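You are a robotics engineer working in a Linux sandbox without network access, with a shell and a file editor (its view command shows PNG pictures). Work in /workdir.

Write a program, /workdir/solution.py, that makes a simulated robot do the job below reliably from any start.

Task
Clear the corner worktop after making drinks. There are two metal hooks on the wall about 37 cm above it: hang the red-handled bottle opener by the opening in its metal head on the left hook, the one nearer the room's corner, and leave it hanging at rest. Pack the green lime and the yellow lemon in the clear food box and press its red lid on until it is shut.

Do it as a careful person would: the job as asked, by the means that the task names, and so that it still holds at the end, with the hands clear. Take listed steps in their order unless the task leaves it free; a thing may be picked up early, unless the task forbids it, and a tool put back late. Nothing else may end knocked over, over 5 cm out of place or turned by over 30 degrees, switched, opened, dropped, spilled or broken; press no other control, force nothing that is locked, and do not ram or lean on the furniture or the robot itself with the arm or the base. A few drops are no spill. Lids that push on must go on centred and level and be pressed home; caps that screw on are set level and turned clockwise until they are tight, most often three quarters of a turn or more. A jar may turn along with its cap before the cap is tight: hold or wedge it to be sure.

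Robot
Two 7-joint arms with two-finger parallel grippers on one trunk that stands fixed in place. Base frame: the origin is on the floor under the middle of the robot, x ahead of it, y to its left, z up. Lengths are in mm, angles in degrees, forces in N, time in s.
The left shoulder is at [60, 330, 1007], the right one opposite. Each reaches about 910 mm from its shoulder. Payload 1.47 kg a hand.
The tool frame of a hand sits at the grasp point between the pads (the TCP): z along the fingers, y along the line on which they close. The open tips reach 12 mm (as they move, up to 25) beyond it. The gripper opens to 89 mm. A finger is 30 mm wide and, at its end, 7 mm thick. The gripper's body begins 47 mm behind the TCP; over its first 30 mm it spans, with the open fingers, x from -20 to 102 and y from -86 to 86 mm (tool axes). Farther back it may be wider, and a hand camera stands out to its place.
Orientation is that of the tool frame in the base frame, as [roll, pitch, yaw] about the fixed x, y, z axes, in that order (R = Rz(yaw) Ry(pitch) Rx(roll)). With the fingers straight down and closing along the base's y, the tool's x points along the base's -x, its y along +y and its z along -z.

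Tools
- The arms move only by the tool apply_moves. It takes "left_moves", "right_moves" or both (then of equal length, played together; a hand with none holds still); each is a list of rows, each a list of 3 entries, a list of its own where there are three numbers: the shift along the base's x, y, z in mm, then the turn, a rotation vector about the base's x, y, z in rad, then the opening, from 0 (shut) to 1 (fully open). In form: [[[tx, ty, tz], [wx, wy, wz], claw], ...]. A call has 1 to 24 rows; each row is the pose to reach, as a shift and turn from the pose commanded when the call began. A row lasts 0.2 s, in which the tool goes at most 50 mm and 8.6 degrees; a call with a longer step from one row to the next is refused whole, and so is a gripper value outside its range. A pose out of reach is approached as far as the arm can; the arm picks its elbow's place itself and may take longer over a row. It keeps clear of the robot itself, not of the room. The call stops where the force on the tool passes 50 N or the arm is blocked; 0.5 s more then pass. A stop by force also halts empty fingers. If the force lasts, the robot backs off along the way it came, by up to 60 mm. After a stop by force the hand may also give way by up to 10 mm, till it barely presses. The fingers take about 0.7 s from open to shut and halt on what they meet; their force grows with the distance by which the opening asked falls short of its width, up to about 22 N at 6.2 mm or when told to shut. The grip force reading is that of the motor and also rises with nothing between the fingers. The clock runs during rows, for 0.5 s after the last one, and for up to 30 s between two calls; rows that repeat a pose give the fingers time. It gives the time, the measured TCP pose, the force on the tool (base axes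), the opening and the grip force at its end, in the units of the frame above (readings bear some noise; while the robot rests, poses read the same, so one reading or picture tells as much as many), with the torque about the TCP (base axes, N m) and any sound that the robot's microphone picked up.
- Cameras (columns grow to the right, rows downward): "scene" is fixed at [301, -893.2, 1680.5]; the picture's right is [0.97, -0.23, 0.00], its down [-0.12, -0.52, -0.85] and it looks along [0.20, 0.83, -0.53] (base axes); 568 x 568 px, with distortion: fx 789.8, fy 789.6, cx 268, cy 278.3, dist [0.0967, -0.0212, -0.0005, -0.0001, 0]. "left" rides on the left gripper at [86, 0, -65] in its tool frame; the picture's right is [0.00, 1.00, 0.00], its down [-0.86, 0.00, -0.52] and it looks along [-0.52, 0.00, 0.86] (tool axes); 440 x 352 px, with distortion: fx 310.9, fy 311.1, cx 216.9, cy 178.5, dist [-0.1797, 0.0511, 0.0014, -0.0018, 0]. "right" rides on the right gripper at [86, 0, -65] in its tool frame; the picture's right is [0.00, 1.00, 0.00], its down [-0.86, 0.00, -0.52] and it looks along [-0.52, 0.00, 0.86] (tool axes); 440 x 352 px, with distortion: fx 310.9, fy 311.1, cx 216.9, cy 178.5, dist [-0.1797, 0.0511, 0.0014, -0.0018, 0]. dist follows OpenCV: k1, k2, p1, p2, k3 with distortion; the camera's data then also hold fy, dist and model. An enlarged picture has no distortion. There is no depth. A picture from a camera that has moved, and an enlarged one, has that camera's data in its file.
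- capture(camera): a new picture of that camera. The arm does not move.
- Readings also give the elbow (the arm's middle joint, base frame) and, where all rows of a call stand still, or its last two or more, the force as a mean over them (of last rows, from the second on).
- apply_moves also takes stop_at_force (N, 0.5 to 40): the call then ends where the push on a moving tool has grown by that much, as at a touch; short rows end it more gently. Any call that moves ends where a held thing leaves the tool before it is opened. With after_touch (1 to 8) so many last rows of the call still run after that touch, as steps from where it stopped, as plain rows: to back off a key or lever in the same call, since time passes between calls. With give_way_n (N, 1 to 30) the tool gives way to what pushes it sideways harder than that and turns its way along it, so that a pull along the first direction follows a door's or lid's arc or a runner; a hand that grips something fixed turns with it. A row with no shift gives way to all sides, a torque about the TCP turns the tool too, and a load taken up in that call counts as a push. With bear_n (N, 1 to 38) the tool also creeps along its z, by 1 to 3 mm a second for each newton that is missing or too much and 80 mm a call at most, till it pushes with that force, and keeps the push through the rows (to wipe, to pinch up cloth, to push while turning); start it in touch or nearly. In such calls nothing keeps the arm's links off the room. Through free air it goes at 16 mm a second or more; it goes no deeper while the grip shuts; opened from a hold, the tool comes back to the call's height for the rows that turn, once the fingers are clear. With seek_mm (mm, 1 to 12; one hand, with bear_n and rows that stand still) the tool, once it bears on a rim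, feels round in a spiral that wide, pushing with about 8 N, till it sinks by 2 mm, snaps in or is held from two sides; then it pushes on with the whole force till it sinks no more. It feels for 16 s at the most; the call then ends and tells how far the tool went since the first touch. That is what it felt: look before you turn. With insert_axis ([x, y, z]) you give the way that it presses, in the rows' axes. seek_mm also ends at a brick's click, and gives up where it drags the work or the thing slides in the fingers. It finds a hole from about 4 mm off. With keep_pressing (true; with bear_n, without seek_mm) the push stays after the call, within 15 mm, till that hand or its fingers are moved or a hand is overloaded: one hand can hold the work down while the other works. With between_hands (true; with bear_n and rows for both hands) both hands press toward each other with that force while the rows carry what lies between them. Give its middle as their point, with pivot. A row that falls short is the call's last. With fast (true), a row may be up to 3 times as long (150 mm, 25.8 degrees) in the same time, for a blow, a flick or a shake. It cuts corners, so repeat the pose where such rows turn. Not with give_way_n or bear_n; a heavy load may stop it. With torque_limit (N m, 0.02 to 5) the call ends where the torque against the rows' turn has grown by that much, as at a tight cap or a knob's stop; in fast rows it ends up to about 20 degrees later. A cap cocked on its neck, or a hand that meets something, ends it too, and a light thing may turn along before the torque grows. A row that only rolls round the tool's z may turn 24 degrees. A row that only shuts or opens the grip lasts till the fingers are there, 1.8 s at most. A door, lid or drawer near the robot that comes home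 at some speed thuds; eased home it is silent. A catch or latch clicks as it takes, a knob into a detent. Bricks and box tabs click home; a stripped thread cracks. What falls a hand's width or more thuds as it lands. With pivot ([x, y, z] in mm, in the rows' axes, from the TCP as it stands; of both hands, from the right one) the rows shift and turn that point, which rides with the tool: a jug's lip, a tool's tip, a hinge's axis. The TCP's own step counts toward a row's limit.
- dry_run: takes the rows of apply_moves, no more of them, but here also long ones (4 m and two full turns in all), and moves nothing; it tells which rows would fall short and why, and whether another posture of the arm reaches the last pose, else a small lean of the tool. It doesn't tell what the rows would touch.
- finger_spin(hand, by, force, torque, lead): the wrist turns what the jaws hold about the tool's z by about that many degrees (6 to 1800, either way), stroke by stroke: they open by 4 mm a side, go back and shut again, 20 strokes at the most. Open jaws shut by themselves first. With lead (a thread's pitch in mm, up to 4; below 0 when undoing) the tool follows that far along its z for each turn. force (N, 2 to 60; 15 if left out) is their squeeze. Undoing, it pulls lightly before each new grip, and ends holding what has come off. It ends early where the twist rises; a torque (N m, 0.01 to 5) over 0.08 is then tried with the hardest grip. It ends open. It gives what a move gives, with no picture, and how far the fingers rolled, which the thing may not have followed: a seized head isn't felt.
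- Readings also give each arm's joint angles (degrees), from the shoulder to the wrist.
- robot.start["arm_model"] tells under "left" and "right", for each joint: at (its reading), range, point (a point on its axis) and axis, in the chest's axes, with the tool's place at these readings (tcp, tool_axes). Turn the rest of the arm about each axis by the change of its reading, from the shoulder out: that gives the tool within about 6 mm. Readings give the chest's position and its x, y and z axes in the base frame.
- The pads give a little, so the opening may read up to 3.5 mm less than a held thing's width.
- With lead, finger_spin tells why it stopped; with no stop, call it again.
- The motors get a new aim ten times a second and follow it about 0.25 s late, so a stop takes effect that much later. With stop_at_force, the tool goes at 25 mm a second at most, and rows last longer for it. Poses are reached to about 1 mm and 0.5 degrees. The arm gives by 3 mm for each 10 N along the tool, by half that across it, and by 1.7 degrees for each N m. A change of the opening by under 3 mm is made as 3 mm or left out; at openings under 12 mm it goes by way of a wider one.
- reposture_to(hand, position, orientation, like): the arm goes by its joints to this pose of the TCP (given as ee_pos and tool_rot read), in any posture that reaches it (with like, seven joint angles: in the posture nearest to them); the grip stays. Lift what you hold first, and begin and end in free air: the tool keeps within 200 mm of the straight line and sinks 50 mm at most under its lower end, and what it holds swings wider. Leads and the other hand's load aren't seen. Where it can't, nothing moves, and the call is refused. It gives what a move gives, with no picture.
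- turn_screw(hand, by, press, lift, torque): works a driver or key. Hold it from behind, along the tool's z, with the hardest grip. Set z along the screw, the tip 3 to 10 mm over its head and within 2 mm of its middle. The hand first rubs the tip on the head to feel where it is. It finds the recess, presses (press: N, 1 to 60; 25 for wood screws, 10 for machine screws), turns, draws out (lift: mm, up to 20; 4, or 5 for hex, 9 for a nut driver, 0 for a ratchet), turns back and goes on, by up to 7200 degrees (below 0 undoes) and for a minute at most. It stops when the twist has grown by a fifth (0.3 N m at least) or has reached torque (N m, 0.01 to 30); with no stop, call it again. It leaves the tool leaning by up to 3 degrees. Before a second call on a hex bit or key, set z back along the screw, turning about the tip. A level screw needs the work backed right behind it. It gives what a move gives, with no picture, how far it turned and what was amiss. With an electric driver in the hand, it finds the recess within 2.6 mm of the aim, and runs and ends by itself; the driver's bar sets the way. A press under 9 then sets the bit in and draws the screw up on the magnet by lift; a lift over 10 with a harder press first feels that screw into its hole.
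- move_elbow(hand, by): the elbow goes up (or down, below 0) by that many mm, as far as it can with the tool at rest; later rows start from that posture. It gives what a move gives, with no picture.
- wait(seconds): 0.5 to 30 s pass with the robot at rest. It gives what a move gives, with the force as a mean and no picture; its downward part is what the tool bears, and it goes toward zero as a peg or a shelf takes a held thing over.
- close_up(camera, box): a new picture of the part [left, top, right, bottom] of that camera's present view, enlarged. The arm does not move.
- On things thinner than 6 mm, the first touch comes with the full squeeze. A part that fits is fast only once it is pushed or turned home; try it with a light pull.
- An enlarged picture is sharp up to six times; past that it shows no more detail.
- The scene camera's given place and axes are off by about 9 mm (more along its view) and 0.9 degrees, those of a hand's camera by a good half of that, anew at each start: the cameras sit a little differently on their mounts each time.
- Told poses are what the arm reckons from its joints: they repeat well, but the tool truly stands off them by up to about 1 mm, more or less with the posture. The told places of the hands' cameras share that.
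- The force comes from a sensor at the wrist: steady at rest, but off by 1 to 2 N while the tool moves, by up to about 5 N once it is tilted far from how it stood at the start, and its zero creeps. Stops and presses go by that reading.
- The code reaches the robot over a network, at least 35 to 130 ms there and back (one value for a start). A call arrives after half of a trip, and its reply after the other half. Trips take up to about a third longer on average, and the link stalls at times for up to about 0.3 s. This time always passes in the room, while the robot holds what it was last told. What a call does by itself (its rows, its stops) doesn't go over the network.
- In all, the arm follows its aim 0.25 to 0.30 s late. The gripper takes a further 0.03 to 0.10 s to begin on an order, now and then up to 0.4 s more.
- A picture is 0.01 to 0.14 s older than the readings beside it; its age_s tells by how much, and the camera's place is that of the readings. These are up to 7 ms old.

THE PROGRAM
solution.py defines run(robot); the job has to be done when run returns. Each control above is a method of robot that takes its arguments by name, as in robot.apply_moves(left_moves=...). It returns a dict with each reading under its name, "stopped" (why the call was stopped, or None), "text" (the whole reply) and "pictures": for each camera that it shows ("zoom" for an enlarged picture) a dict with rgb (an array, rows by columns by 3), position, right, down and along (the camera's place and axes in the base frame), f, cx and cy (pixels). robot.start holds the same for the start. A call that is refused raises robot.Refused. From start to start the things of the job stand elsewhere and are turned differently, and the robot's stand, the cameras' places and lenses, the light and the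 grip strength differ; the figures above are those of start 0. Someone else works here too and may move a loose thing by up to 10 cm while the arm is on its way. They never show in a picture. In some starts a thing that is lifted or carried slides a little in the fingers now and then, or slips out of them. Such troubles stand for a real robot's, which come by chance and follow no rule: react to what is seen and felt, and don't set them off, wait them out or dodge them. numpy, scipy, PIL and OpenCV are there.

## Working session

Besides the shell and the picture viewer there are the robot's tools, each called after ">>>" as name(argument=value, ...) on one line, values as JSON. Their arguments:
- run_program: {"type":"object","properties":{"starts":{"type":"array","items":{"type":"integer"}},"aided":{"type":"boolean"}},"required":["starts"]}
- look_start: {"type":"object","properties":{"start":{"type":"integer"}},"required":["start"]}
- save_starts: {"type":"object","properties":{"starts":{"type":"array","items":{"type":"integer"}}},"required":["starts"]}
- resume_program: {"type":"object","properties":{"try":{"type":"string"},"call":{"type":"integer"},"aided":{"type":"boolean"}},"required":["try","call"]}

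Start 0 reads:
t: 0.0
left_ee_pos: [289.6, 137.2, 1297.9]
left_tool_rot: [180.0, 0.0, -180.0]
left_force: [0.0, 0.0, 0.0]
left_ft_torque: [0.0, 0.0, 0.0]
left_width: 88.8
left_gripper_force: 0.0
left_joint angles: [46.1, -16.2, -4.1, 75.4, -1.3, 120.7, -138.5]
left_elbow: [40.9, 355.0, 1302.9]
right_ee_pos: [303.7, -100.9, 1300.8]
right_tool_rot: [180.0, 0.0, -180.0]
right_force: [0.0, 0.0, 0.0]
right_ft_torque: [0.0, 0.0, 0.0]
right_width: 88.8
right_gripper_force: 0.0
right_joint angles: [37.0, -9.2, 4.9, 68.1, 0.9, 121.1, -137.7]
right_elbow: [60.9, -323.1, 1305.0]
chest position: [0.2, 0.0, 1006.9]
chest axes: [[1.0, 0.0, 0.0], [0.0, 1.0, 0.0], [0.0, 0.0, 1.0]]
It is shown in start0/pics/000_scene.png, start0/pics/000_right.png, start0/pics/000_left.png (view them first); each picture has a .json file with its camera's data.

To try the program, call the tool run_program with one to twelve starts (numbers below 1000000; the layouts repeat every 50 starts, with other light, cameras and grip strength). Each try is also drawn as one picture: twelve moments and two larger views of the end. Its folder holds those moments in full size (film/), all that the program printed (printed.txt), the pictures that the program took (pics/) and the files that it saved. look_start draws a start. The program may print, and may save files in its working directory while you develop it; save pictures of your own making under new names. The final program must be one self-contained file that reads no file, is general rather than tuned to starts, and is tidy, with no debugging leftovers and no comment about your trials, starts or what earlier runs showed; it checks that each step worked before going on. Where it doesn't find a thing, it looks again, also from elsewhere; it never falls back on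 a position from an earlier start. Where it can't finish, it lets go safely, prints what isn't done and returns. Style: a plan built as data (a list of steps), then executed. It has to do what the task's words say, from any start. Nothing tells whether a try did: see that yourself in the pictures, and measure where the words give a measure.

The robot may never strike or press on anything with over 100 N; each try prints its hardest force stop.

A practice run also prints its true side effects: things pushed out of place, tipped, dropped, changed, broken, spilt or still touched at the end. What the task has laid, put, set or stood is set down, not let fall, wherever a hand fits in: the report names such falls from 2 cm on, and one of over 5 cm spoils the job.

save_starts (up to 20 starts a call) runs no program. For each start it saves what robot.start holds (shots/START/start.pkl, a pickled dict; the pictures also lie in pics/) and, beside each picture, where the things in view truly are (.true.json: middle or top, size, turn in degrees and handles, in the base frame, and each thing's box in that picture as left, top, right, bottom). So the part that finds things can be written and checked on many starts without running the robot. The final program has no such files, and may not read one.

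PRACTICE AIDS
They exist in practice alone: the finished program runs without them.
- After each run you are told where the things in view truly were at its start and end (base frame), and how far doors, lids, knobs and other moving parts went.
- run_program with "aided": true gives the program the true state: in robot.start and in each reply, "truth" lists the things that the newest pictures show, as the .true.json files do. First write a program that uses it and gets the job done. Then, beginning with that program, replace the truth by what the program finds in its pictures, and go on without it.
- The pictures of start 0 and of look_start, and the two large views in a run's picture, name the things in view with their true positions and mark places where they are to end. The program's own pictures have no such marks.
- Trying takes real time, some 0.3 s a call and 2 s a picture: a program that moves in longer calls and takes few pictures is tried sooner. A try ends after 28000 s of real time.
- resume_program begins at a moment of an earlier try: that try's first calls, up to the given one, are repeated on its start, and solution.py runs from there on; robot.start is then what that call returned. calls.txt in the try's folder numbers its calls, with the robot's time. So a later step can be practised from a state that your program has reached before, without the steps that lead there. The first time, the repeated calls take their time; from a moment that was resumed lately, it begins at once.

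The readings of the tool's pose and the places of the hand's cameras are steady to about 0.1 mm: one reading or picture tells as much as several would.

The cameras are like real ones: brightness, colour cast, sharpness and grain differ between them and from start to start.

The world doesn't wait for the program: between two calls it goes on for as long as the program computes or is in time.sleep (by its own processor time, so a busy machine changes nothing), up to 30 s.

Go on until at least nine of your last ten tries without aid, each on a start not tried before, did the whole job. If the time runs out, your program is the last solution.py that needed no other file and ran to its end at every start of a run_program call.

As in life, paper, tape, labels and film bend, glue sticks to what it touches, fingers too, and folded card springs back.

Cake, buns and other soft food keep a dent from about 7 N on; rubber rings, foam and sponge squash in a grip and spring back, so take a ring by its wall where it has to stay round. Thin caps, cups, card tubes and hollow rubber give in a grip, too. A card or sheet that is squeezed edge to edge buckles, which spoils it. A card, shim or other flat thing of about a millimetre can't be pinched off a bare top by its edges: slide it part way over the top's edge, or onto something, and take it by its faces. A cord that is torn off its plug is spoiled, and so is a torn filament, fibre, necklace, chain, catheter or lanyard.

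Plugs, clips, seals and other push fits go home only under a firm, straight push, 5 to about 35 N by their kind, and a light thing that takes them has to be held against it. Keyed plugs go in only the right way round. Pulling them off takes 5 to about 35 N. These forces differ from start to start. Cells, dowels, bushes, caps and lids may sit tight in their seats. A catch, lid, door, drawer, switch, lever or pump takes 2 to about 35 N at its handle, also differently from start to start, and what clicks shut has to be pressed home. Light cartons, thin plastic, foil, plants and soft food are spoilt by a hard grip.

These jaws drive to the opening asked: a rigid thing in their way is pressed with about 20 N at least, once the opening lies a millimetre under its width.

```bash
cd /workdir && ls -laR . | head -50 && cat start0/pics/*.json; nproc; free -g; python3 -c "import numpy, scipy, cv2, PIL, sys; print(sys.version, numpy.__version__, scipy.__version__, cv2.__version__, PIL.__version__)"; pip list 2>/dev/null
```

```text
.:
total 16
drwxr-xr-x  4 agent agent 4096 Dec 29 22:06 .
drwxr-xr-x 22 root  root  4096 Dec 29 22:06 ..
drwxr-xr-x  2 agent agent 4096 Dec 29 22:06 pics
drwxr-xr-x  3 agent agent 4096 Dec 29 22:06 start0

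./pics:
total 8
drwxr-xr-x 2 agent agent 4096 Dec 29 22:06 .
drwxr-xr-x 4 agent agent 4096 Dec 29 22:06 ..

./start0:
total 12
drwxr-xr-x 3 agent agent 4096 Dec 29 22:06 .
drwxr-xr-x 4 agent agent 4096 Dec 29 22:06 ..
drwxr-xr-x 2 agent agent 4096 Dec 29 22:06 pics

./start0/pics:
total 748
drwxr-xr-x 2 agent agent   4096 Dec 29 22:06 .
drwxr-xr-x 3 agent agent   4096 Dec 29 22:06 ..
-rw-r--r-- 1 agent agent    273 Jan  1  1970 000_left.json
-rw-r--r-- 1 agent agent 211914 Jan  1  1970 000_left.png
-rw-r--r-- 1 agent agent    271 Jan  1  1970 000_right.json
-rw-r--r-- 1 agent agent 199064 Jan  1  1970 000_right.png
-rw-r--r-- 1 agent agent    276 Jan  1  1970 000_scene.json
-rw-r--r-- 1 agent agent 329084 Jan  1  1970 000_scene.png
{"position": [203.3, 136.4, 1363.3], "right": [0.001, 1.0, -0.0013], "down": [0.8553, -0.0002, 0.5181], "along": [0.5181, -0.0016, -0.8553], "f": 310.9, "cx": 216.9, "cy": 178.5, "fy": 311.1, "dist": [-0.1797, 0.0511, 0.0014, -0.0018, 0], "model": "radial", "age_s": 0.043}{"position": [217.2, -101.2, 1365.8], "right": [0.001, 1.0, -0.0016], "down": [0.8557, -0.0, 0.5173], "along": [0.5173, -0.0019, -0.8557], "f": 310.9, "cx": 216.9, "cy": 178.5, "fy": 311.1, "dist": [-0.1797, 0.0511, 0.0014, -0.0018, 0], "model": "radial", "age_s": 0.036}{"position": [301.0, -893.2, 1680.5], "right": [0.9732, -0.2301, 0.0], "down": [-0.122, -0.5159, -0.8479], "along": [0.1951, 0.8252, -0.5301], "f": 789.8, "cx": 268.0, "cy": 278.3, "fy": 789.6, "dist": [0.0967, -0.0212, -0.0005, -0.0001, 0], "model": "radial", "age_s": 0.084}2
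               total        used        free      shared  buff/cache   available
Mem:               3           0           3           0           0           3
Swap:              0           0           0
3.13.15 (main, Aug  5 2026, 12:25:43) [GCC 15.3.0] 2.3.5 1.16.1 4.12.0 12.3.0
```

View /workdir/start0/pics/000_scene.png

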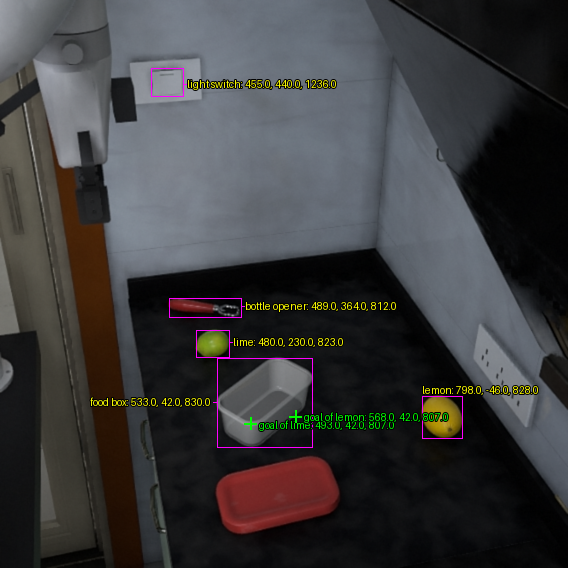

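View /workdir/start0/pics/000_right.png

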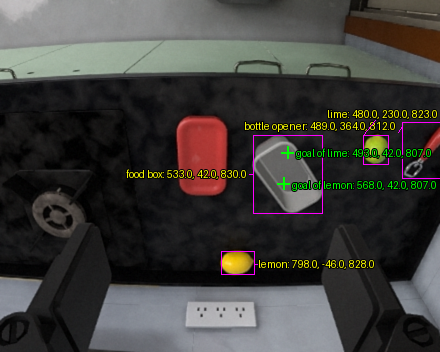

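View /workdir/start0/pics/000_left.png

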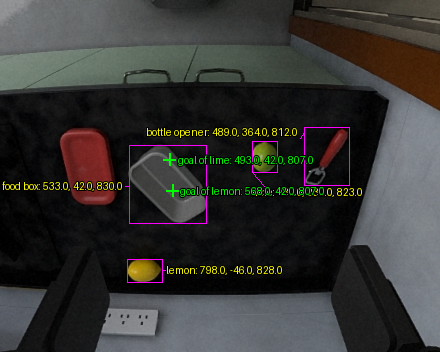

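>>> save_starts(starts=[0,1,2,3,4,5,6,7,8,9,10,11,12,13,14,15,16,17,18,19])

```text
shots/0: start.pkl, pics/000_scene.true.json, pics/000_right.true.json, pics/000_left.true.json
shots/1: start.pkl, pics/000_scene.true.json, pics/000_right.true.json, pics/000_left.true.json
shots/2: start.pkl, pics/000_scene.true.json, pics/000_right.true.json, pics/000_left.true.json
shots/3: start.pkl, pics/000_scene.true.json, pics/000_right.true.json, pics/000_left.true.json
shots/4: start.pkl, pics/000_scene.true.json, pics/000_right.true.json, pics/000_left.true.json
shots/5: start.pkl, pics/000_scene.true.json, pics/000_right.true.json, pics/000_left.true.json
shots/6: start.pkl, pics/000_scene.true.json, pics/000_right.true.json, pics/000_left.true.json
shots/7: start.pkl, pics/000_scene.true.json, pics/000_right.true.json, pics/000_left.true.json
shots/8: start.pkl, pics/000_scene.true.json, pics/000_right.true.json, pics/000_left.true.json
shots/9: start.pkl, pics/000_scene.true.json, pics/000_right.true.json, pics/000_left.true.json
shots/10: start.pkl, pics/000_scene.true.json, pics/000_right.true.json, pics/000_left.true.json
shots/11: start.pkl, pics/000_scene.true.json, pics/000_right.true.json, pics/000_left.true.json
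shots/12: start.pkl, pics/000_scene.true.json, pics/000_right.true.json, pics/000_left.true.json
shots/13: start.pkl, pics/000_scene.true.json, pics/000_right.true.json, pics/000_left.true.json
shots/14: start.pkl, pics/000_scene.true.json, pics/000_right.true.json, pics/000_left.true.json
shots/15: start.pkl, pics/000_scene.true.json, pics/000_right.true.json, pics/000_left.true.json
shots/16: start.pkl, pics/000_scene.true.json, pics/000_right.true.json, pics/000_left.true.json
shots/17: start.pkl, pics/000_scene.true.json, pics/000_right.true.json, pics/000_left.true.json
shots/18: start.pkl, pics/000_scene.true.json, pics/000_right.true.json, pics/000_left.true.json
shots/19: start.pkl, pics/000_scene.true.json, pics/000_right.true.json, pics/000_left.true.json
```

>>> look_start(start=1)

```text
t: 0.0
left_ee_pos: [277.6, 160.7, 1307.3]
left_tool_rot: [-179.9, -0.1, -179.9]
left_force: [0.0, 0.0, 0.0]
left_ft_torque: [0.0, 0.0, 0.0]
left_width: 88.7
left_gripper_force: 0.0
left_joint angles: [51.3, -19.0, -8.2, 75.4, -3.0, 123.3, -138.0]
left_elbow: [37.1, 371.2, 1300.8]
right_ee_pos: [312.9, -72.6, 1241.9]
right_tool_rot: [-179.9, 0.2, 179.9]
right_force: [0.0, 0.0, 0.0]
right_ft_torque: [0.0, 0.0, 0.0]
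right_width: 88.7
right_gripper_force: 0.1
right_joint angles: [40.4, -13.0, 4.1, 84.0, 0.8, 108.9, -135.3]
right_elbow: [46.1, -337.0, 1304.0]
chest position: [0.0, -0.2, 1007.0]
chest axes: [[1.0, 0.0, 0.0], [0.0, 1.0, 0.0], [0.0, 0.0, 1.0]]
pictures: runs/002_start1/pics/000_scene.png, runs/002_start1/pics/000_right.png, runs/002_start1/pics/000_left.png
```

```bash
cd /workdir && ls -R shots/0 && cat shots/0/pics/*.true.json && python3 -c "
import pickle
d=pickle.load(open('shots/0/start.pkl','rb'))
for k,v in d.items():
    if k=='pictures':
        for c,p in v.items(): print(c,{a:(b if a!='rgb' else b.shape) for a,b in p.items()})
    else: print(k,repr(v))
"
```

```text
shots/0:
pics
start.pkl

shots/0/pics:
000_left.json
000_left.png
000_left.true.json
000_right.json
000_right.png
000_right.true.json
000_scene.json
000_scene.png
000_scene.true.json
{"time_s": 0.0, "things": [{"name": "bottle opener", "centre": [489.0, 364.0, 812.0], "size": [140.0, 41.0, 23.0], "yaw": -20.0, "tilt": 0, "foot_top_z": [800.0, 823.0], "handles": [[460.0, 375.0, 811.0]], "box": [304, 127, 349, 185]}, {"name": "lime", "centre": [480.0, 230.0, 823.0], "size": [59.0, 48.0, 46.0], "yaw": 0.0, "tilt": 0, "foot_top_z": [800.0, 846.0], "box": [252, 141, 277, 172]}, {"name": "food box", "centre": [533.0, 42.0, 830.0], "size": [162.0, 90.0, 61.0], "yaw": 36.0, "tilt": 0, "foot_top_z": [800.0, 861.0], "box": [129, 145, 206, 223]}, {"name": "lemon", "centre": [798.0, -46.0, 828.0], "size": [84.0, 58.0, 57.0], "yaw": -97.0, "tilt": 0, "foot_top_z": [800.0, 857.0], "box": [127, 259, 162, 282]}, {"name": "light switch", "centre": [455.0, 440.0, 1236.0], "moves": "turns", "axis": [1.0, 0.0, 0.0], "pivot": [455.0, 442.0, 1236.0], "now": 6.0, "shut_open": [-6.0, 6.0]}]}{"time_s": 0.0, "things": [{"name":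 "bottle opener", "centre": [489.0, 364.0, 812.0], "size": [140.0, 41.0, 23.0], "yaw": -20.0, "tilt": 0, "foot_top_z": [800.0, 823.0], "handles": [[460.0, 375.0, 811.0]], "box": [402, 122, 450, 178]}, {"name": "lime", "centre": [480.0, 230.0, 823.0], "size": [59.0, 48.0, 46.0], "yaw": 0.0, "tilt": 0, "foot_top_z": [800.0, 846.0], "box": [363, 135, 388, 164]}, {"name": "food box", "centre": [533.0, 42.0, 830.0], "size": [162.0, 90.0, 61.0], "yaw": 36.0, "tilt": 0, "foot_top_z": [800.0, 861.0], "box": [253, 135, 322, 213]}, {"name": "lemon", "centre": [798.0, -46.0, 828.0], "size": [84.0, 58.0, 57.0], "yaw": -97.0, "tilt": 0, "foot_top_z": [800.0, 857.0], "box": [221, 251, 254, 274]}, {"name": "light switch", "centre": [455.0, 440.0, 1236.0], "moves": "turns", "axis": [1.0, 0.0, 0.0], "pivot": [455.0, 442.0, 1236.0], "now": 6.0, "shut_open": [-6.0, 6.0]}]}{"time_s": 0.0, "things": [{"name": "bottle opener", "centre": [489.0, 364.0, 812.0], "size": [140.0, 41.0, 23.0], "yaw": -20.0, "tilt": 0, "foot_top_z": [800.0, 823.0], "handles": [[460.0, 375.0, 811.0]], "box": [169, 298, 241, 317]}, {"name": "lime", "centre": [480.0, 230.0, 823.0], "size": [59.0, 48.0, 46.0], "yaw": 0.0, "tilt": 0, "foot_top_z": [800.0, 846.0], "box": [196, 330, 229, 357]}, {"name": "food box", "centre": [533.0, 42.0, 830.0], "size": [162.0, 90.0, 61.0], "yaw": 36.0, "tilt": 0, "foot_top_z": [800.0, 861.0], "box": [217, 358, 312, 447]}, {"name": "lemon", "centre": [798.0, -46.0, 828.0], "size": [84.0, 58.0, 57.0], "yaw": -97.0, "tilt": 0, "foot_top_z": [800.0, 857.0], "box": [422, 396, 462, 438]}, {"name": "light switch", "centre": [455.0, 440.0, 1236.0], "moves": "turns", "axis": [1.0, 0.0, 0.0], "pivot": [455.0, 442.0, 1236.0], "now": 6.0, "shut_open": [-6.0, 6.0], "box": [151, 68, 183, 96]}]}stopped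 None
text 't: 0.0\nleft_ee_pos: [289.6, 137.2, 1297.9]\nleft_tool_rot: [180.0, 0.0, -180.0]\nleft_force: [0.0, 0.0, 0.0]\nleft_ft_torque: [0.0, 0.0, 0.0]\nleft_width: 88.8\nleft_gripper_force: 0.0\nleft_joint angles: [46.1, -16.2, -4.1, 75.4, -1.3, 120.7, -138.5]\nleft_elbow: [40.9, 355.0, 1302.9]\nright_ee_pos: [303.7, -100.9, 1300.8]\nright_tool_rot: [180.0, 0.0, -180.0]\nright_force: [0.0, 0.0, 0.0]\nright_ft_torque: [0.0, 0.0, 0.0]\nright_width: 88.8\nright_gripper_force: 0.0\nright_joint angles: [37.0, -9.2, 4.9, 68.1, 0.9, 121.1, -137.7]\nright_elbow: [60.9, -323.1, 1305.0]\nchest position: [0.2, 0.0, 1006.9]\nchest axes: [[1.0, 0.0, 0.0], [0.0, 1.0, 0.0], [0.0, 0.0, 1.0]]'
t 0.0
left_ee_pos [289.6, 137.2, 1297.9]
left_tool_rot [180.0, 0.0, -180.0]
left_force [0.0, 0.0, 0.0]
left_ft_torque [0.0, 0.0, 0.0]
left_width 88.8
left_gripper_force 0.0
left_joint angles [46.1, -16.2, -4.1, 75.4, -1.3, 120.7, -138.5]
left_elbow [40.9, 355.0, 1302.9]
right_ee_pos [303.7, -100.9, 1300.8]
right_tool_rot [180.0, 0.0, -180.0]
right_force [0.0, 0.0, 0.0]
right_ft_torque [0.0, 0.0, 0.0]
right_width 88.8
right_gripper_force 0.0
right_joint angles [37.0, -9.2, 4.9, 68.1, 0.9, 121.1, -137.7]
right_elbow [60.9, -323.1, 1305.0]
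chest position [0.2, 0.0, 1006.9]
chest axes [[1.0, 0.0, 0.0], [0.0, 1.0, 0.0], [0.0, 0.0, 1.0]]
scene {'position': array([ 301. , -893.2, 1680.5]), 'right': array([ 0.9732, -0.2301,  0.    ]), 'down': array([-0.122 , -0.5159, -0.8479]), 'along': array([ 0.1951,  0.8252, -0.5301]), 'f': 789.8, 'cx': 268.0, 'cy': 278.3, 'fy': 789.6, 'dist': array([ 0.0967, -0.0212, -0.0005, -0.0001,  0.    ]), 'model': 'radial', 'age_s': 0.084, 'rgb': (568, 568, 3)}
right {'position': array([ 217.2, -101.2, 1365.8]), 'right': array([ 0.001 ,  1.    , -0.0016]), 'down': array([ 0.8557, -0.    ,  0.5173]), 'along': array([ 0.5173, -0.0019, -0.8557]), 'f': 310.9, 'cx': 216.9, 'cy': 178.5, 'fy': 311.1, 'dist': array([-0.1797,  0.0511,  0.0014, -0.0018,  0.    ]), 'model': 'radial', 'age_s': 0.036, 'rgb': (352, 440, 3)}
left {'position': array([ 203.3,  136.4, 1363.3]), 'right': array([ 0.001 ,  1.    , -0.0013]), 'down': array([ 8.553e-01, -2.000e-04,  5.181e-01]), 'along': array([ 0.5181, -0.0016, -0.8553]), 'f': 310.9, 'cx': 216.9, 'cy': 178.5, 'fy': 311.1, 'dist': array([-0.1797,  0.0511,  0.0014, -0.0018,  0.    ]), 'model': 'radial', 'age_s': 0.043, 'rgb': (352, 440, 3)}
arm_model {'left': {'at': [46.11, -16.21, -4.06, 75.41, -1.3, 120.75, -138.45], 'range': [[-175.0, 175.0], [-116.0, 118.0], [-175.0, 175.0], [-3.0, 181.0], [-175.0, 175.0], [-95.0, 178.0], [-175.0, 175.0]], 'point': [[60.0, 330.0, 0.0], [60.0, 330.0, 0.0], [3.3, 388.9, 281.4], [40.9, 355.3, 296.0], [232.7, 187.7, 537.7], [232.7, 187.7, 537.7], [289.6, 137.3, 440.7]], 'axis': [[0.0, 0.0, -1.0], [0.7206, 0.6933, 0.0], [0.1935, -0.2011, -0.9603], [0.6717, 0.7406, -0.0198], [-0.6433, 0.5698, -0.5113], [0.6631, 0.7485, -0.0003], [0.0001, 0.0003, 1.0]], 'slides': [False, False, False, False, False, False, False], 'tcp': [289.6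, 137.2, 290.9], 'tool_axes': [[-1.0, -0.0001, 0.0001], [-0.0001, 1.0, -0.0003], [-0.0001, -0.0003, -1.0]]}, 'right': {'at': [36.95, -9.16, 4.92, 68.06, 0.93, 121.12, -137.72], 'range': [[-175.0, 175.0], [-116.0, 118.0], [-175.0, 175.0], [-3.0, 181.0], [-175.0, 175.0], [-95.0, 178.0], [-175.0, 175.0]], 'point': [[60.0, -330.0, 0.0], [60.0, -330.0, 0.0], [22.7, -358.0, 289.3], [61.3, -323.4, 297.6], [247.9, -152.0, 540.7], [247.9, -152.0, 540.7], [304.1, -100.9, 443.6]], 'axis': [[0.0, 0.0, 1.0], [-0.6011, 0.7991, 0.0], [-0.1272, -0.0957, 0.9872], [-0.6666, 0.7453, -0.0137], [0.6337, 0.5763, 0.516], [-0.6729, 0.7398, 0.0002], [-0.0008, -0.0005, -1.0]], 'slides': [False, False, False, False, False, False, False], 'tcp': [303.9, -101.0, 293.8], 'tool_axes': [[-1.0, -0.0002, 0.0008], [-0.0002, 1.0, -0.0005], [-0.0008, -0.0005, -1.0]]}}
```

>>> save_starts(starts=[20,21,22,23,24,25,26,27,28,29,30,31,32,33,34,35,36,37,38,39])

```text
shots/20: start.pkl, pics/000_scene.true.json, pics/000_right.true.json, pics/000_left.true.json
shots/21: start.pkl, pics/000_scene.true.json, pics/000_right.true.json, pics/000_left.true.json
shots/22: start.pkl, pics/000_scene.true.json, pics/000_right.true.json, pics/000_left.true.json
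shots/23: start.pkl, pics/000_scene.true.json, pics/000_right.true.json, pics/000_left.true.json
shots/24: start.pkl, pics/000_scene.true.json, pics/000_right.true.json, pics/000_left.true.json
shots/25: start.pkl, pics/000_scene.true.json, pics/000_right.true.json, pics/000_left.true.json
shots/26: start.pkl, pics/000_scene.true.json, pics/000_right.true.json, pics/000_left.true.json
shots/27: start.pkl, pics/000_scene.true.json, pics/000_right.true.json, pics/000_left.true.json
shots/28: start.pkl, pics/000_scene.true.json, pics/000_right.true.json, pics/000_left.true.json
shots/29: start.pkl, pics/000_scene.true.json, pics/000_right.true.json, pics/000_left.true.json
shots/30: start.pkl, pics/000_scene.true.json, pics/000_right.true.json, pics/000_left.true.json
shots/31: start.pkl, pics/000_scene.true.json, pics/000_right.true.json, pics/000_left.true.json
shots/32: start.pkl, pics/000_scene.true.json, pics/000_right.true.json, pics/000_left.true.json
shots/33: start.pkl, pics/000_scene.true.json, pics/000_right.true.json, pics/000_left.true.json
shots/34: start.pkl, pics/000_scene.true.json, pics/000_right.true.json, pics/000_left.true.json
shots/35: start.pkl, pics/000_scene.true.json, pics/000_right.true.json, pics/000_left.true.json
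shots/36: start.pkl, pics/000_scene.true.json, pics/000_right.true.json, pics/000_left.true.json
shots/37: start.pkl, pics/000_scene.true.json, pics/000_right.true.json, pics/000_left.true.json
shots/38: start.pkl, pics/000_scene.true.json, pics/000_right.true.json, pics/000_left.true.json
shots/39: start.pkl, pics/000_scene.true.json, pics/000_right.true.json, pics/000_left.true.json
```

```bash
cd /workdir && mkdir -p tmp && cat > tmp/mont.py <<'E'
import sys, cv2, numpy as np
def mont(files, cols, out, scale=1.0, label=True):
    ims=[]
    for f in files:
        im=cv2.imread(f) if isinstance(f,str) else f
        im=cv2.resize(im,None,fx=scale,fy=scale,interpolation=cv2.INTER_AREA if scale<1 else cv2.INTER_CUBIC)
        if label and isinstance(f,str): cv2.putText(im,f[-32:],(3,12),0,0.4,(0,255,255),1)
        ims.append(im)
    h=max(i.shape[0] for i in ims); w=max(i.shape[1] for i in ims)
    rows=(len(ims)+cols-1)//cols
    M=np.zeros((rows*h,cols*w,3),np.uint8)
    for k,i in enumerate(ims):
        M[(k//cols)*h:(k//cols)*h+i.shape[0],(k%cols)*w:(k%cols)*w+i.shape[1]]=i
    cv2.imwrite(out,M)
if __name__=='__main__':
    mont(sys.argv[4:],int(sys.argv[2]),sys.argv[1],float(sys.argv[3]))
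E
python3 tmp/mont.py tmp/m1.png 4 0.75 $(for i in $(seq 0 11); do echo shots/$i/pics/000_scene.png; done)
python3 - <<'E'
import json,pickle
for s in range(40):
    T={}
    for c in ['scene','left','right']:
        for t in json.load(open(f'shots/{s}/pics/000_{c}.true.json'))['things']: T[t['name']]=t
    d=pickle.load(open(f'shots/{s}/start.pkl','rb'))
    print(s,' | '.join(f"{n[:8]} {[int(x) for x in t['centre']]} {[int(x) for x in t.get('size',[])]} {t.get('yaw','')}" for n,t in sorted(T.items())))
E
```

```text
0 bottle o [489, 364, 812] [140, 41, 23] -20.0 | food box [533, 42, 830] [162, 90, 61] 36.0 | lemon [798, -46, 828] [84, 58, 57] -97.0 | light sw [455, 440, 1236] []  | lime [480, 230, 823] [59, 48, 46] 0.0Traceback (most recent call last):
  File "<stdin>", line 7, in <module>
  File "<stdin>", line 7, in <genexpr>
KeyError: 'centre'
```

View /workdir/tmp/m1.png

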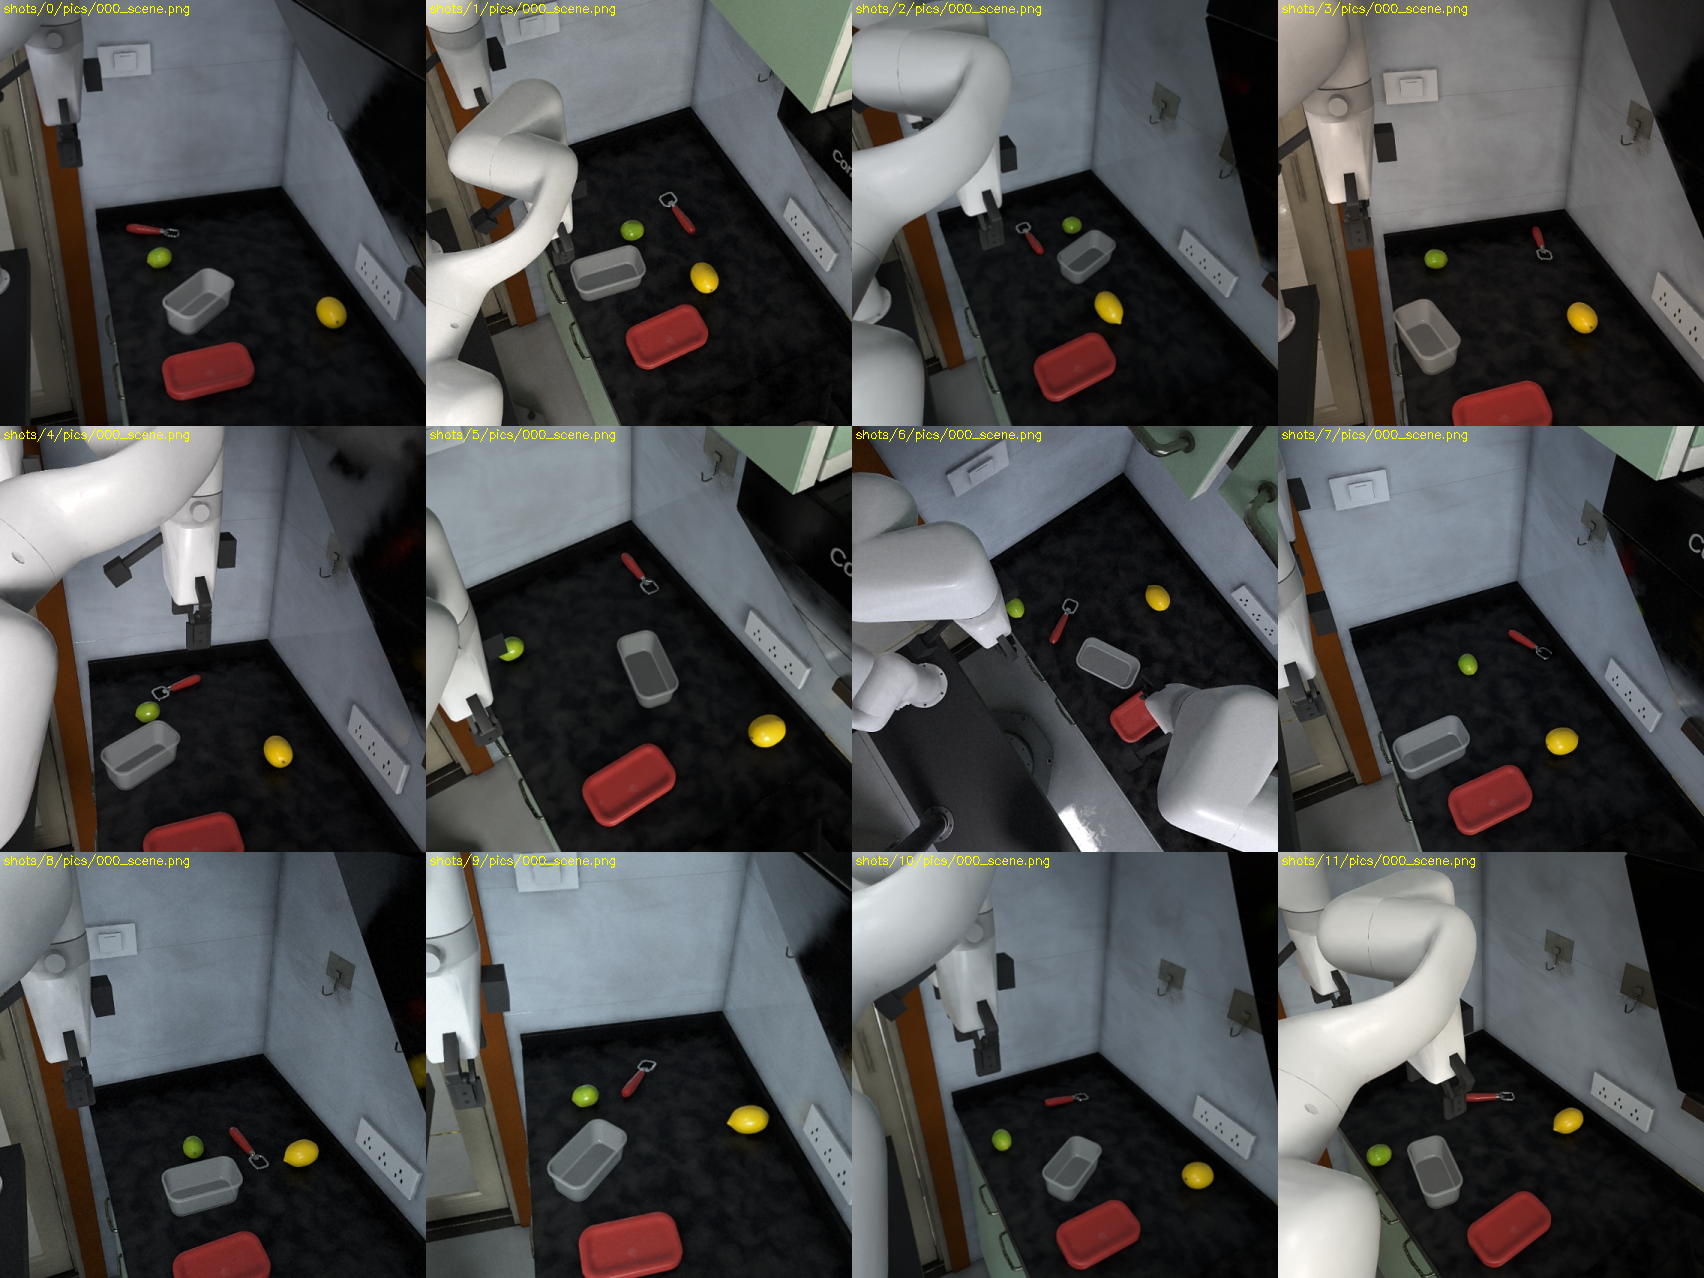

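```bash
cd /workdir && python3 - <<'E'
import json,pickle
seen={}
for s in range(40):
    T={}
    for c in ['scene','left','right']:
        for t in json.load(open(f'shots/{s}/pics/000_{c}.true.json'))['things']: T[t['name']]=t
    d=pickle.load(open(f'shots/{s}/start.pkl','rb'))
    print(s,' | '.join(f"{n[:8]} {[int(x) for x in t.get('centre',t.get('top',[]))]} {[int(x) for x in t.get('size',[])]} {t.get('yaw','')}" for n,t in sorted(T.items())))
    for n,t in T.items(): seen.setdefault(n,(s,t))
for n,t in seen.items(): print(t)
E
python3 tmp/mont.py tmp/m1.png 4 1 $(for i in $(seq 0 15); do echo shots/$i/pics/000_left.png; done)
```

```text
0 bottle o [489, 364, 812] [140, 41, 23] -20.0 | food box [533, 42, 830] [162, 90, 61] 36.0 | lemon [798, -46, 828] [84, 58, 57] -97.0 | light sw [455, 440, 1236] []  | lime [480, 230, 823] [59, 48, 46] 0.0
1 bottle o [685, 155, 812] [140, 41, 23] 93.0 | food box [450, 50, 830] [162, 90, 61] -6.0 | left cor [853, 158, 1172] [8, 26] -90.0 | lemon [647, -40, 828] [84, 58, 57] -96.0 | light sw [455, 440, 1236] []  | lime [555, 146, 823] [59, 48, 46] -179.0
2 bottle o [522, 317, 812] [140, 41, 23] 93.0 | food box [621, 164, 830] [162, 90, 61] -162.0 | left cor [803, 208, 1172] [8, 26] -90.0 | lemon [596, 3, 828] [84, 58, 57] 97.0 | lime [650, 301, 823] [59, 48, 46] -179.0
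3 bottle o [762, 400, 812] [140, 41, 23] -97.0 | food box [406, 116, 830] [162, 90, 61] 108.0 | left cor [853, 208, 1172] [8, 26] -90.0 | lemon [741, 96, 828] [84, 58, 57] -88.0 | light sw [455, 490, 1236] []  | lime [472, 384, 823] [59, 48, 46] 176.0
4 bottle o [522, 378, 812] [140, 41, 23] -162.0 | food box [398, 134, 830] [162, 90, 61] -152.0 | left cor [803, 208, 1172] [8, 26] -90.0 | lemon [685, 87, 828] [84, 58, 57] -96.0 | lid [459, -80, 813] [170, 98, 17] 0.0 | lime [430, 280, 823] [59, 48, 46] 0.0
5 bottle o [858, 261, 812] [140, 41, 23] -89.0 | food box [715, 3, 830] [162, 90, 61] 78.0 | left cor [903, 108, 1172] [8, 26] -90.0 | lemon [844, -234, 828] [84, 58, 57] -180.0 | light sw [505, 390, 1236] []  | lime [496, 211, 823] [59, 48, 46] -2.0
6 bottle o [481, 247, 812] [140, 41, 23] 29.0 | food box [506, 79, 830] [162, 90, 61] -62.0 | lemon [733, 150, 828] [84, 58, 57] -96.0 | lid [509, -80, 813] [170, 98, 17] 0.0 | light sw [455, 490, 1236] []  | lime [392, 352, 823] [59, 48, 46] 88.0
7 bottle o [848, 226, 812] [140, 41, 23] -63.0 | food box [485, 17, 830] [162, 90, 61] 4.0 | left cor [903, 158, 1172] [8, 26] -90.0 | lemon [765, -81, 828] [84, 58, 57] 178.0 | light sw [505, 440, 1236] []  | lime [657, 216, 823] [59, 48, 46] 96.0
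8 bottle o [679, 184, 812] [140, 41, 23] -80.0 | food box [532, 89, 830] [162, 90, 61] 179.0 | left cor [853, 208, 1172] [8, 26] -90.0 | lemon [779, 111, 828] [84, 58, 57] 0.0 | light sw [455, 490, 1236] []  | lime [555, 218, 823] [59, 48, 46] -99.0
9 bottle o [661, 279, 812] [140, 41, 23] 52.0 | food box [513, 46, 830] [162, 90, 61] -136.0 | left cor [903, 158, 1172] [8, 26] -90.0 | lemon [856, 93, 828] [84, 58, 57] -8.0 | light sw [505, 440, 1236] []  | lime [530, 230, 823] [59, 48, 46] 0.0
10 bottle o [665, 299, 812] [140, 41, 23] -7.0 | food box [536, 30, 830] [162, 90, 61] -150.0 | left cor [853, 158, 1172] [8, 26] -90.0 | lemon [797, -114, 828] [84, 58, 57] -177.0 | lime [421, 209, 823] [59, 48, 46] 94.0
11 bottle o [717, 211, 812] [140, 41, 23] -29.0 | food box [453, 65, 830] [162, 90, 61] 76.0 | left cor [853, 158, 1172] [8, 26] -90.0 | lemon [807, 6, 828] [84, 58, 57] -6.0 | lid [509, -130, 813] [170, 98, 17] 0.0 | lime [380, 194, 823] [59, 48, 46] -179.0
12 bottle o [718, 244, 812] [140, 41, 23] -109.0 | food box [474, 82, 830] [162, 90, 61] -178.0 | left cor [853, 158, 1172] [8, 26] -90.0 | lemon [693, -54, 828] [84, 58, 57] -178.0 | lime [534, 198, 823] [59, 48, 46] -96.0
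13 bottle o [691, 384, 812] [140, 41, 23] 83.0 | food box [526, 240, 830] [162, 90, 61] 29.0 | left cor [753, 258, 1172] [8, 26] -90.0 | lemon [698, 112, 828] [84, 58, 57] 2.0 | lid [409, -30, 813] [170, 98, 17] 0.0 | lime [385, 468, 823] [59, 48, 46] -93.0
14 bottle o [732, -4, 812] [140, 41, 23] 112.0 | food box [447, 65, 830] [162, 90, 61] 135.0 | left cor [803, 158, 1172] [8, 26] -90.0 | lemon [593, -32, 828] [84, 58, 57] -90.0 | light sw [405, 440, 1236] []  | lime [387, 262, 823] [59, 48, 46] 6.0
15 bottle o [775, 362, 812] [140, 41, 23] 52.0 | food box [506, 24, 830] [162, 90, 61] 156.0 | left cor [853, 158, 1172] [8, 26] -90.0 | lemon [660, -66, 828] [84, 58, 57] 1.0 | lid [509, -130, 813] [170, 98, 17] 0.0 | light sw [455, 440, 1236] []  | lime [606, 169, 823] [59, 48, 46] -94.0
16 bottle o [489, 502, 812] [140, 41, 23] 179.0 | food box [305, 206, 830] [162, 90, 61] 92.0 | left cor [753, 258, 1172] [8, 26] -90.0 | lemon [682, 236, 828] [84, 58, 57] -5.0 | lid [409, -30, 813] [170, 98, 17] 0.0 | light sw [355, 540, 1236] []  | lime [390, 268, 823] [59, 48, 46] 90.0
17 bottle o [699, 345, 812] [140, 41, 23] 88.0 | food box [416, 55, 830] [162, 90, 61] -124.0 | left cor [853, 158, 1172] [8, 26] -90.0 | lemon [734, 39, 828] [84, 58, 57] -180.0 | lid [509, -130, 813] [170, 98, 17] 0.0 | lime [440, 198, 823] [59, 48, 46] -8.0
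18 bottle o [518, 436, 812] [140, 41, 23] -162.0 | food box [386, 63, 830] [162, 90, 61] 173.0 | left cor [803, 208, 1172] [8, 26] -90.0 | lemon [671, 39, 828] [84, 58, 57] -2.0 | lime [370, 373, 823] [59, 48, 46] 5.0
19 bottle o [696, 143, 812] [140, 41, 23] -128.0 | food box [458, 76, 830] [162, 90, 61] -42.0 | left cor [853, 158, 1172] [8, 26] -90.0 | lemon [722, -68, 828] [84, 58, 57] 90.0 | lime [507, 339, 823] [59, 48, 46] -8.0
20 bottle o [709, 70, 812] [140, 41, 23] 6.0 | food box [454, 86, 830] [162, 90, 61] 32.0 | left cor [853, 158, 1172] [8, 26] -90.0 | lemon [786, 153, 828] [84, 58, 57] 89.0 | light sw [455, 440, 1236] []  | lime [527, 352, 823] [59, 48, 46] -175.0
21 bottle o [594, 225, 812] [140, 41, 23] 97.0 | food box [412, 81, 830] [162, 90, 61] -132.0 | left cor [853, 158, 1172] [8, 26] -90.0 | lemon [710, 0, 828] [84, 58, 57] 0.0 | light sw [455, 440, 1236] []  | lime [425, 232, 823] [59, 48, 46] 81.0
22 bottle o [729, 146, 812] [140, 41, 23] -72.0 | food box [526, 91, 830] [162, 90, 61] 173.0 | left cor [903, 158, 1172] [8, 26] -90.0 | lemon [853, 3, 828] [84, 58, 57] -2.0 | light sw [505, 440, 1236] []  | lime [611, 346, 823] [59, 48, 46] -87.0
23 bottle o [727, 55, 812] [140, 41, 23] 92.0 | food box [623, 121, 830] [162, 90, 61] -98.0 | left cor [903, 158, 1172] [8, 26] -90.0 | lemon [709, -105, 828] [84, 58, 57] 93.0 | lime [480, 271, 823] [59, 48, 46] 88.0
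24 bottle o [571, 186, 812] [140, 41, 23] 134.0 | food box [395, 42, 830] [162, 90, 61] -88.0 | left cor [853, 158, 1172] [8, 26] -90.0 | lemon [710, 0, 828] [84, 58, 57] 0.0 | lime [394, 257, 823] [59, 48, 46] -99.0
25 bottle o [774, 115, 812] [140, 41, 23] -137.0 | food box [504, 50, 830] [162, 90, 61] -99.0 | left cor [903, 158, 1172] [8, 26] -90.0 | lemon [815, -137, 828] [84, 58, 57] -86.0 | light sw [505, 440, 1236] []  | lime [514, 266, 823] [59, 48, 46] 93.0
26 bottle o [618, 158, 812] [140, 41, 23] 130.0 | food box [372, 106, 830] [162, 90, 61] -74.0 | left cor [803, 208, 1172] [8, 26] -90.0 | lemon [759, -159, 828] [84, 58, 57] -175.0 | lime [499, 319, 823] [59, 48, 46] 2.0
27 bottle o [726, 339, 812] [140, 41, 23] -107.0 | food box [571, 106, 830] [162, 90, 61] 111.0 | lemon [739, -100, 828] [84, 58, 57] -1.0 | light sw [455, 490, 1236] []  | lime [416, 381, 823] [59, 48, 46] 0.0
28 bottle o [641, 247, 812] [140, 41, 23] 164.0 | food box [528, 48, 830] [162, 90, 61] -98.0 | left cor [853, 158, 1172] [8, 26] -90.0 | lemon [674, 4, 828] [84, 58, 57] 86.0 | light sw [455, 440, 1236] []  | lime [486, 254, 823] [59, 48, 46] 0.0
29 bottle o [780, 119, 812] [140, 41, 23] 88.0 | food box [433, 126, 830] [162, 90, 61] 150.0 | left cor [803, 208, 1172] [8, 26] -90.0 | lemon [634, -95, 828] [84, 58, 57] -4.0 | lime [378, 348, 823] [59, 48, 46] 177.0
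30 bottle o [538, 502, 812] [140, 41, 23] -10.0 | food box [341, 153, 830] [162, 90, 61] -60.0 | left cor [753, 258, 1172] [8, 26] -90.0 | lemon [533, 145, 828] [84, 58, 57] -179.0 | lime [270, 417, 823] [59, 48, 46] 174.0
31 bottle o [746, 328, 812] [140, 41, 23] 24.0 | food box [455, 85, 830] [162, 90, 61] 166.0 | lemon [738, 69, 828] [84, 58, 57] 87.0 | light sw [455, 440, 1236] []  | lime [562, 331, 823] [59, 48, 46] 85.0
32 bottle o [489, 372, 812] [140, 41, 23] -49.0 | food box [510, 214, 830] [162, 90, 61] -179.0 | lemon [660, 50, 828] [84, 58, 57] 0.0 | lid [459, -80, 813] [170, 98, 17] 0.0 | light sw [405, 490, 1236] []  | lime [324, 109, 823] [59, 48, 46] 173.0
33 bottle o [780, 359, 812] [140, 41, 23] 65.0 | food box [556, 83, 830] [162, 90, 61] -87.0 | left cor [853, 158, 1172] [8, 26] -90.0 | lemon [814, 92, 828] [84, 58, 57] -2.0 | light sw [455, 440, 1236] []  | lime [564, 361, 823] [59, 48, 46] 173.0
34 bottle o [768, 361, 812] [140, 41, 23] 60.0 | food box [555, 153, 830] [162, 90, 61] -72.0 | lemon [639, -68, 828] [84, 58, 57] -93.0 | lid [509, -130, 813] [170, 98, 17] 0.0 | light sw [455, 440, 1236] []  | lime [389, 308, 823] [59, 48, 46] -176.0
35 bottle o [750, 196, 812] [140, 41, 23] -142.0 | food box [410, 69, 830] [162, 90, 61] 101.0 | left cor [853, 158, 1172] [8, 26] -90.0 | lemon [621, 121, 828] [84, 58, 57] 1.0 | light sw [455, 440, 1236] []  | lime [552, 315, 823] [59, 48, 46] -2.0
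36 bottle o [623, 318, 812] [140, 41, 23] 86.0 | food box [626, -16, 830] [162, 90, 61] -2.0 | left cor [803, 158, 1172] [8, 26] -90.0 | lemon [667, -242, 828] [84, 58, 57] 94.0 | lime [328, 284, 823] [59, 48, 46] 1.0
37 bottle o [708, 241, 812] [140, 41, 23] 88.0 | food box [513, 202, 830] [162, 90, 61] -139.0 | left cor [853, 208, 1172] [8, 26] -90.0 | lemon [710, 50, 828] [84, 58, 57] 0.0 | light sw [455, 490, 1236] []  | lime [558, 355, 823] [59, 48, 46] 96.0
38 bottle o [739, 166, 812] [140, 41, 23] -71.0 | food box [588, 83, 830] [162, 90, 61] 5.0 | left cor [903, 158, 1172] [8, 26] -90.0 | lemon [691, -85, 828] [84, 58, 57] -91.0 | light sw [505, 440, 1236] []  | lime [453, 370, 823] [59, 48, 46] -83.0
39 bottle o [818, -122, 812] [140, 41, 23] 115.0 | food box [602, -144, 830] [162, 90, 61] -23.0 | left cor [856, -491, 1172] [8, 26] -135.0 | lemon [642, -397, 828] [84, 58, 57] -132.0 | light sw [774, -11, 1236] []  | lime [873, -235, 823] [59, 48, 46] 138.0
(0, {'name': 'bottle opener', 'centre': [489.0, 364.0, 812.0], 'size': [140.0, 41.0, 23.0], 'yaw': -20.0, 'tilt': 0, 'foot_top_z': [800.0, 823.0], 'handles': [[460.0, 375.0, 811.0]], 'box': [402, 122, 450, 178]})
(0, {'name': 'lime', 'centre': [480.0, 230.0, 823.0], 'size': [59.0, 48.0, 46.0], 'yaw': 0.0, 'tilt': 0, 'foot_top_z': [800.0, 846.0], 'box': [363, 135, 388, 164]})
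(0, {'name': 'food box', 'centre': [533.0, 42.0, 830.0], 'size': [162.0, 90.0, 61.0], 'yaw': 36.0, 'tilt': 0, 'foot_top_z': [800.0, 861.0], 'box': [253, 135, 322, 213]})
(0, {'name': 'lemon', 'centre': [798.0, -46.0, 828.0], 'size': [84.0, 58.0, 57.0], 'yaw': -97.0, 'tilt': 0, 'foot_top_z': [800.0, 857.0], 'box': [221, 251, 254, 274]})
(0, {'name': 'light switch', 'centre': [455.0, 440.0, 1236.0], 'moves': 'turns', 'axis': [1.0, 0.0, 0.0], 'pivot': [455.0, 442.0, 1236.0], 'now': 6.0, 'shut_open': [-6.0, 6.0]})
(1, {'name': 'left corner hook', 'top': [853.0, 158.0, 1172.0], 'size': [8.0, 26.0], 'yaw': -90.0})
(4, {'name': 'lid', 'centre': [459.0, -80.0, 813.0], 'size': [170.0, 98.0, 17.0], 'yaw': 0.0, 'tilt': 3, 'foot_top_z': [800.0, 827.0], 'box': [150, 0, 220, 116]})
```

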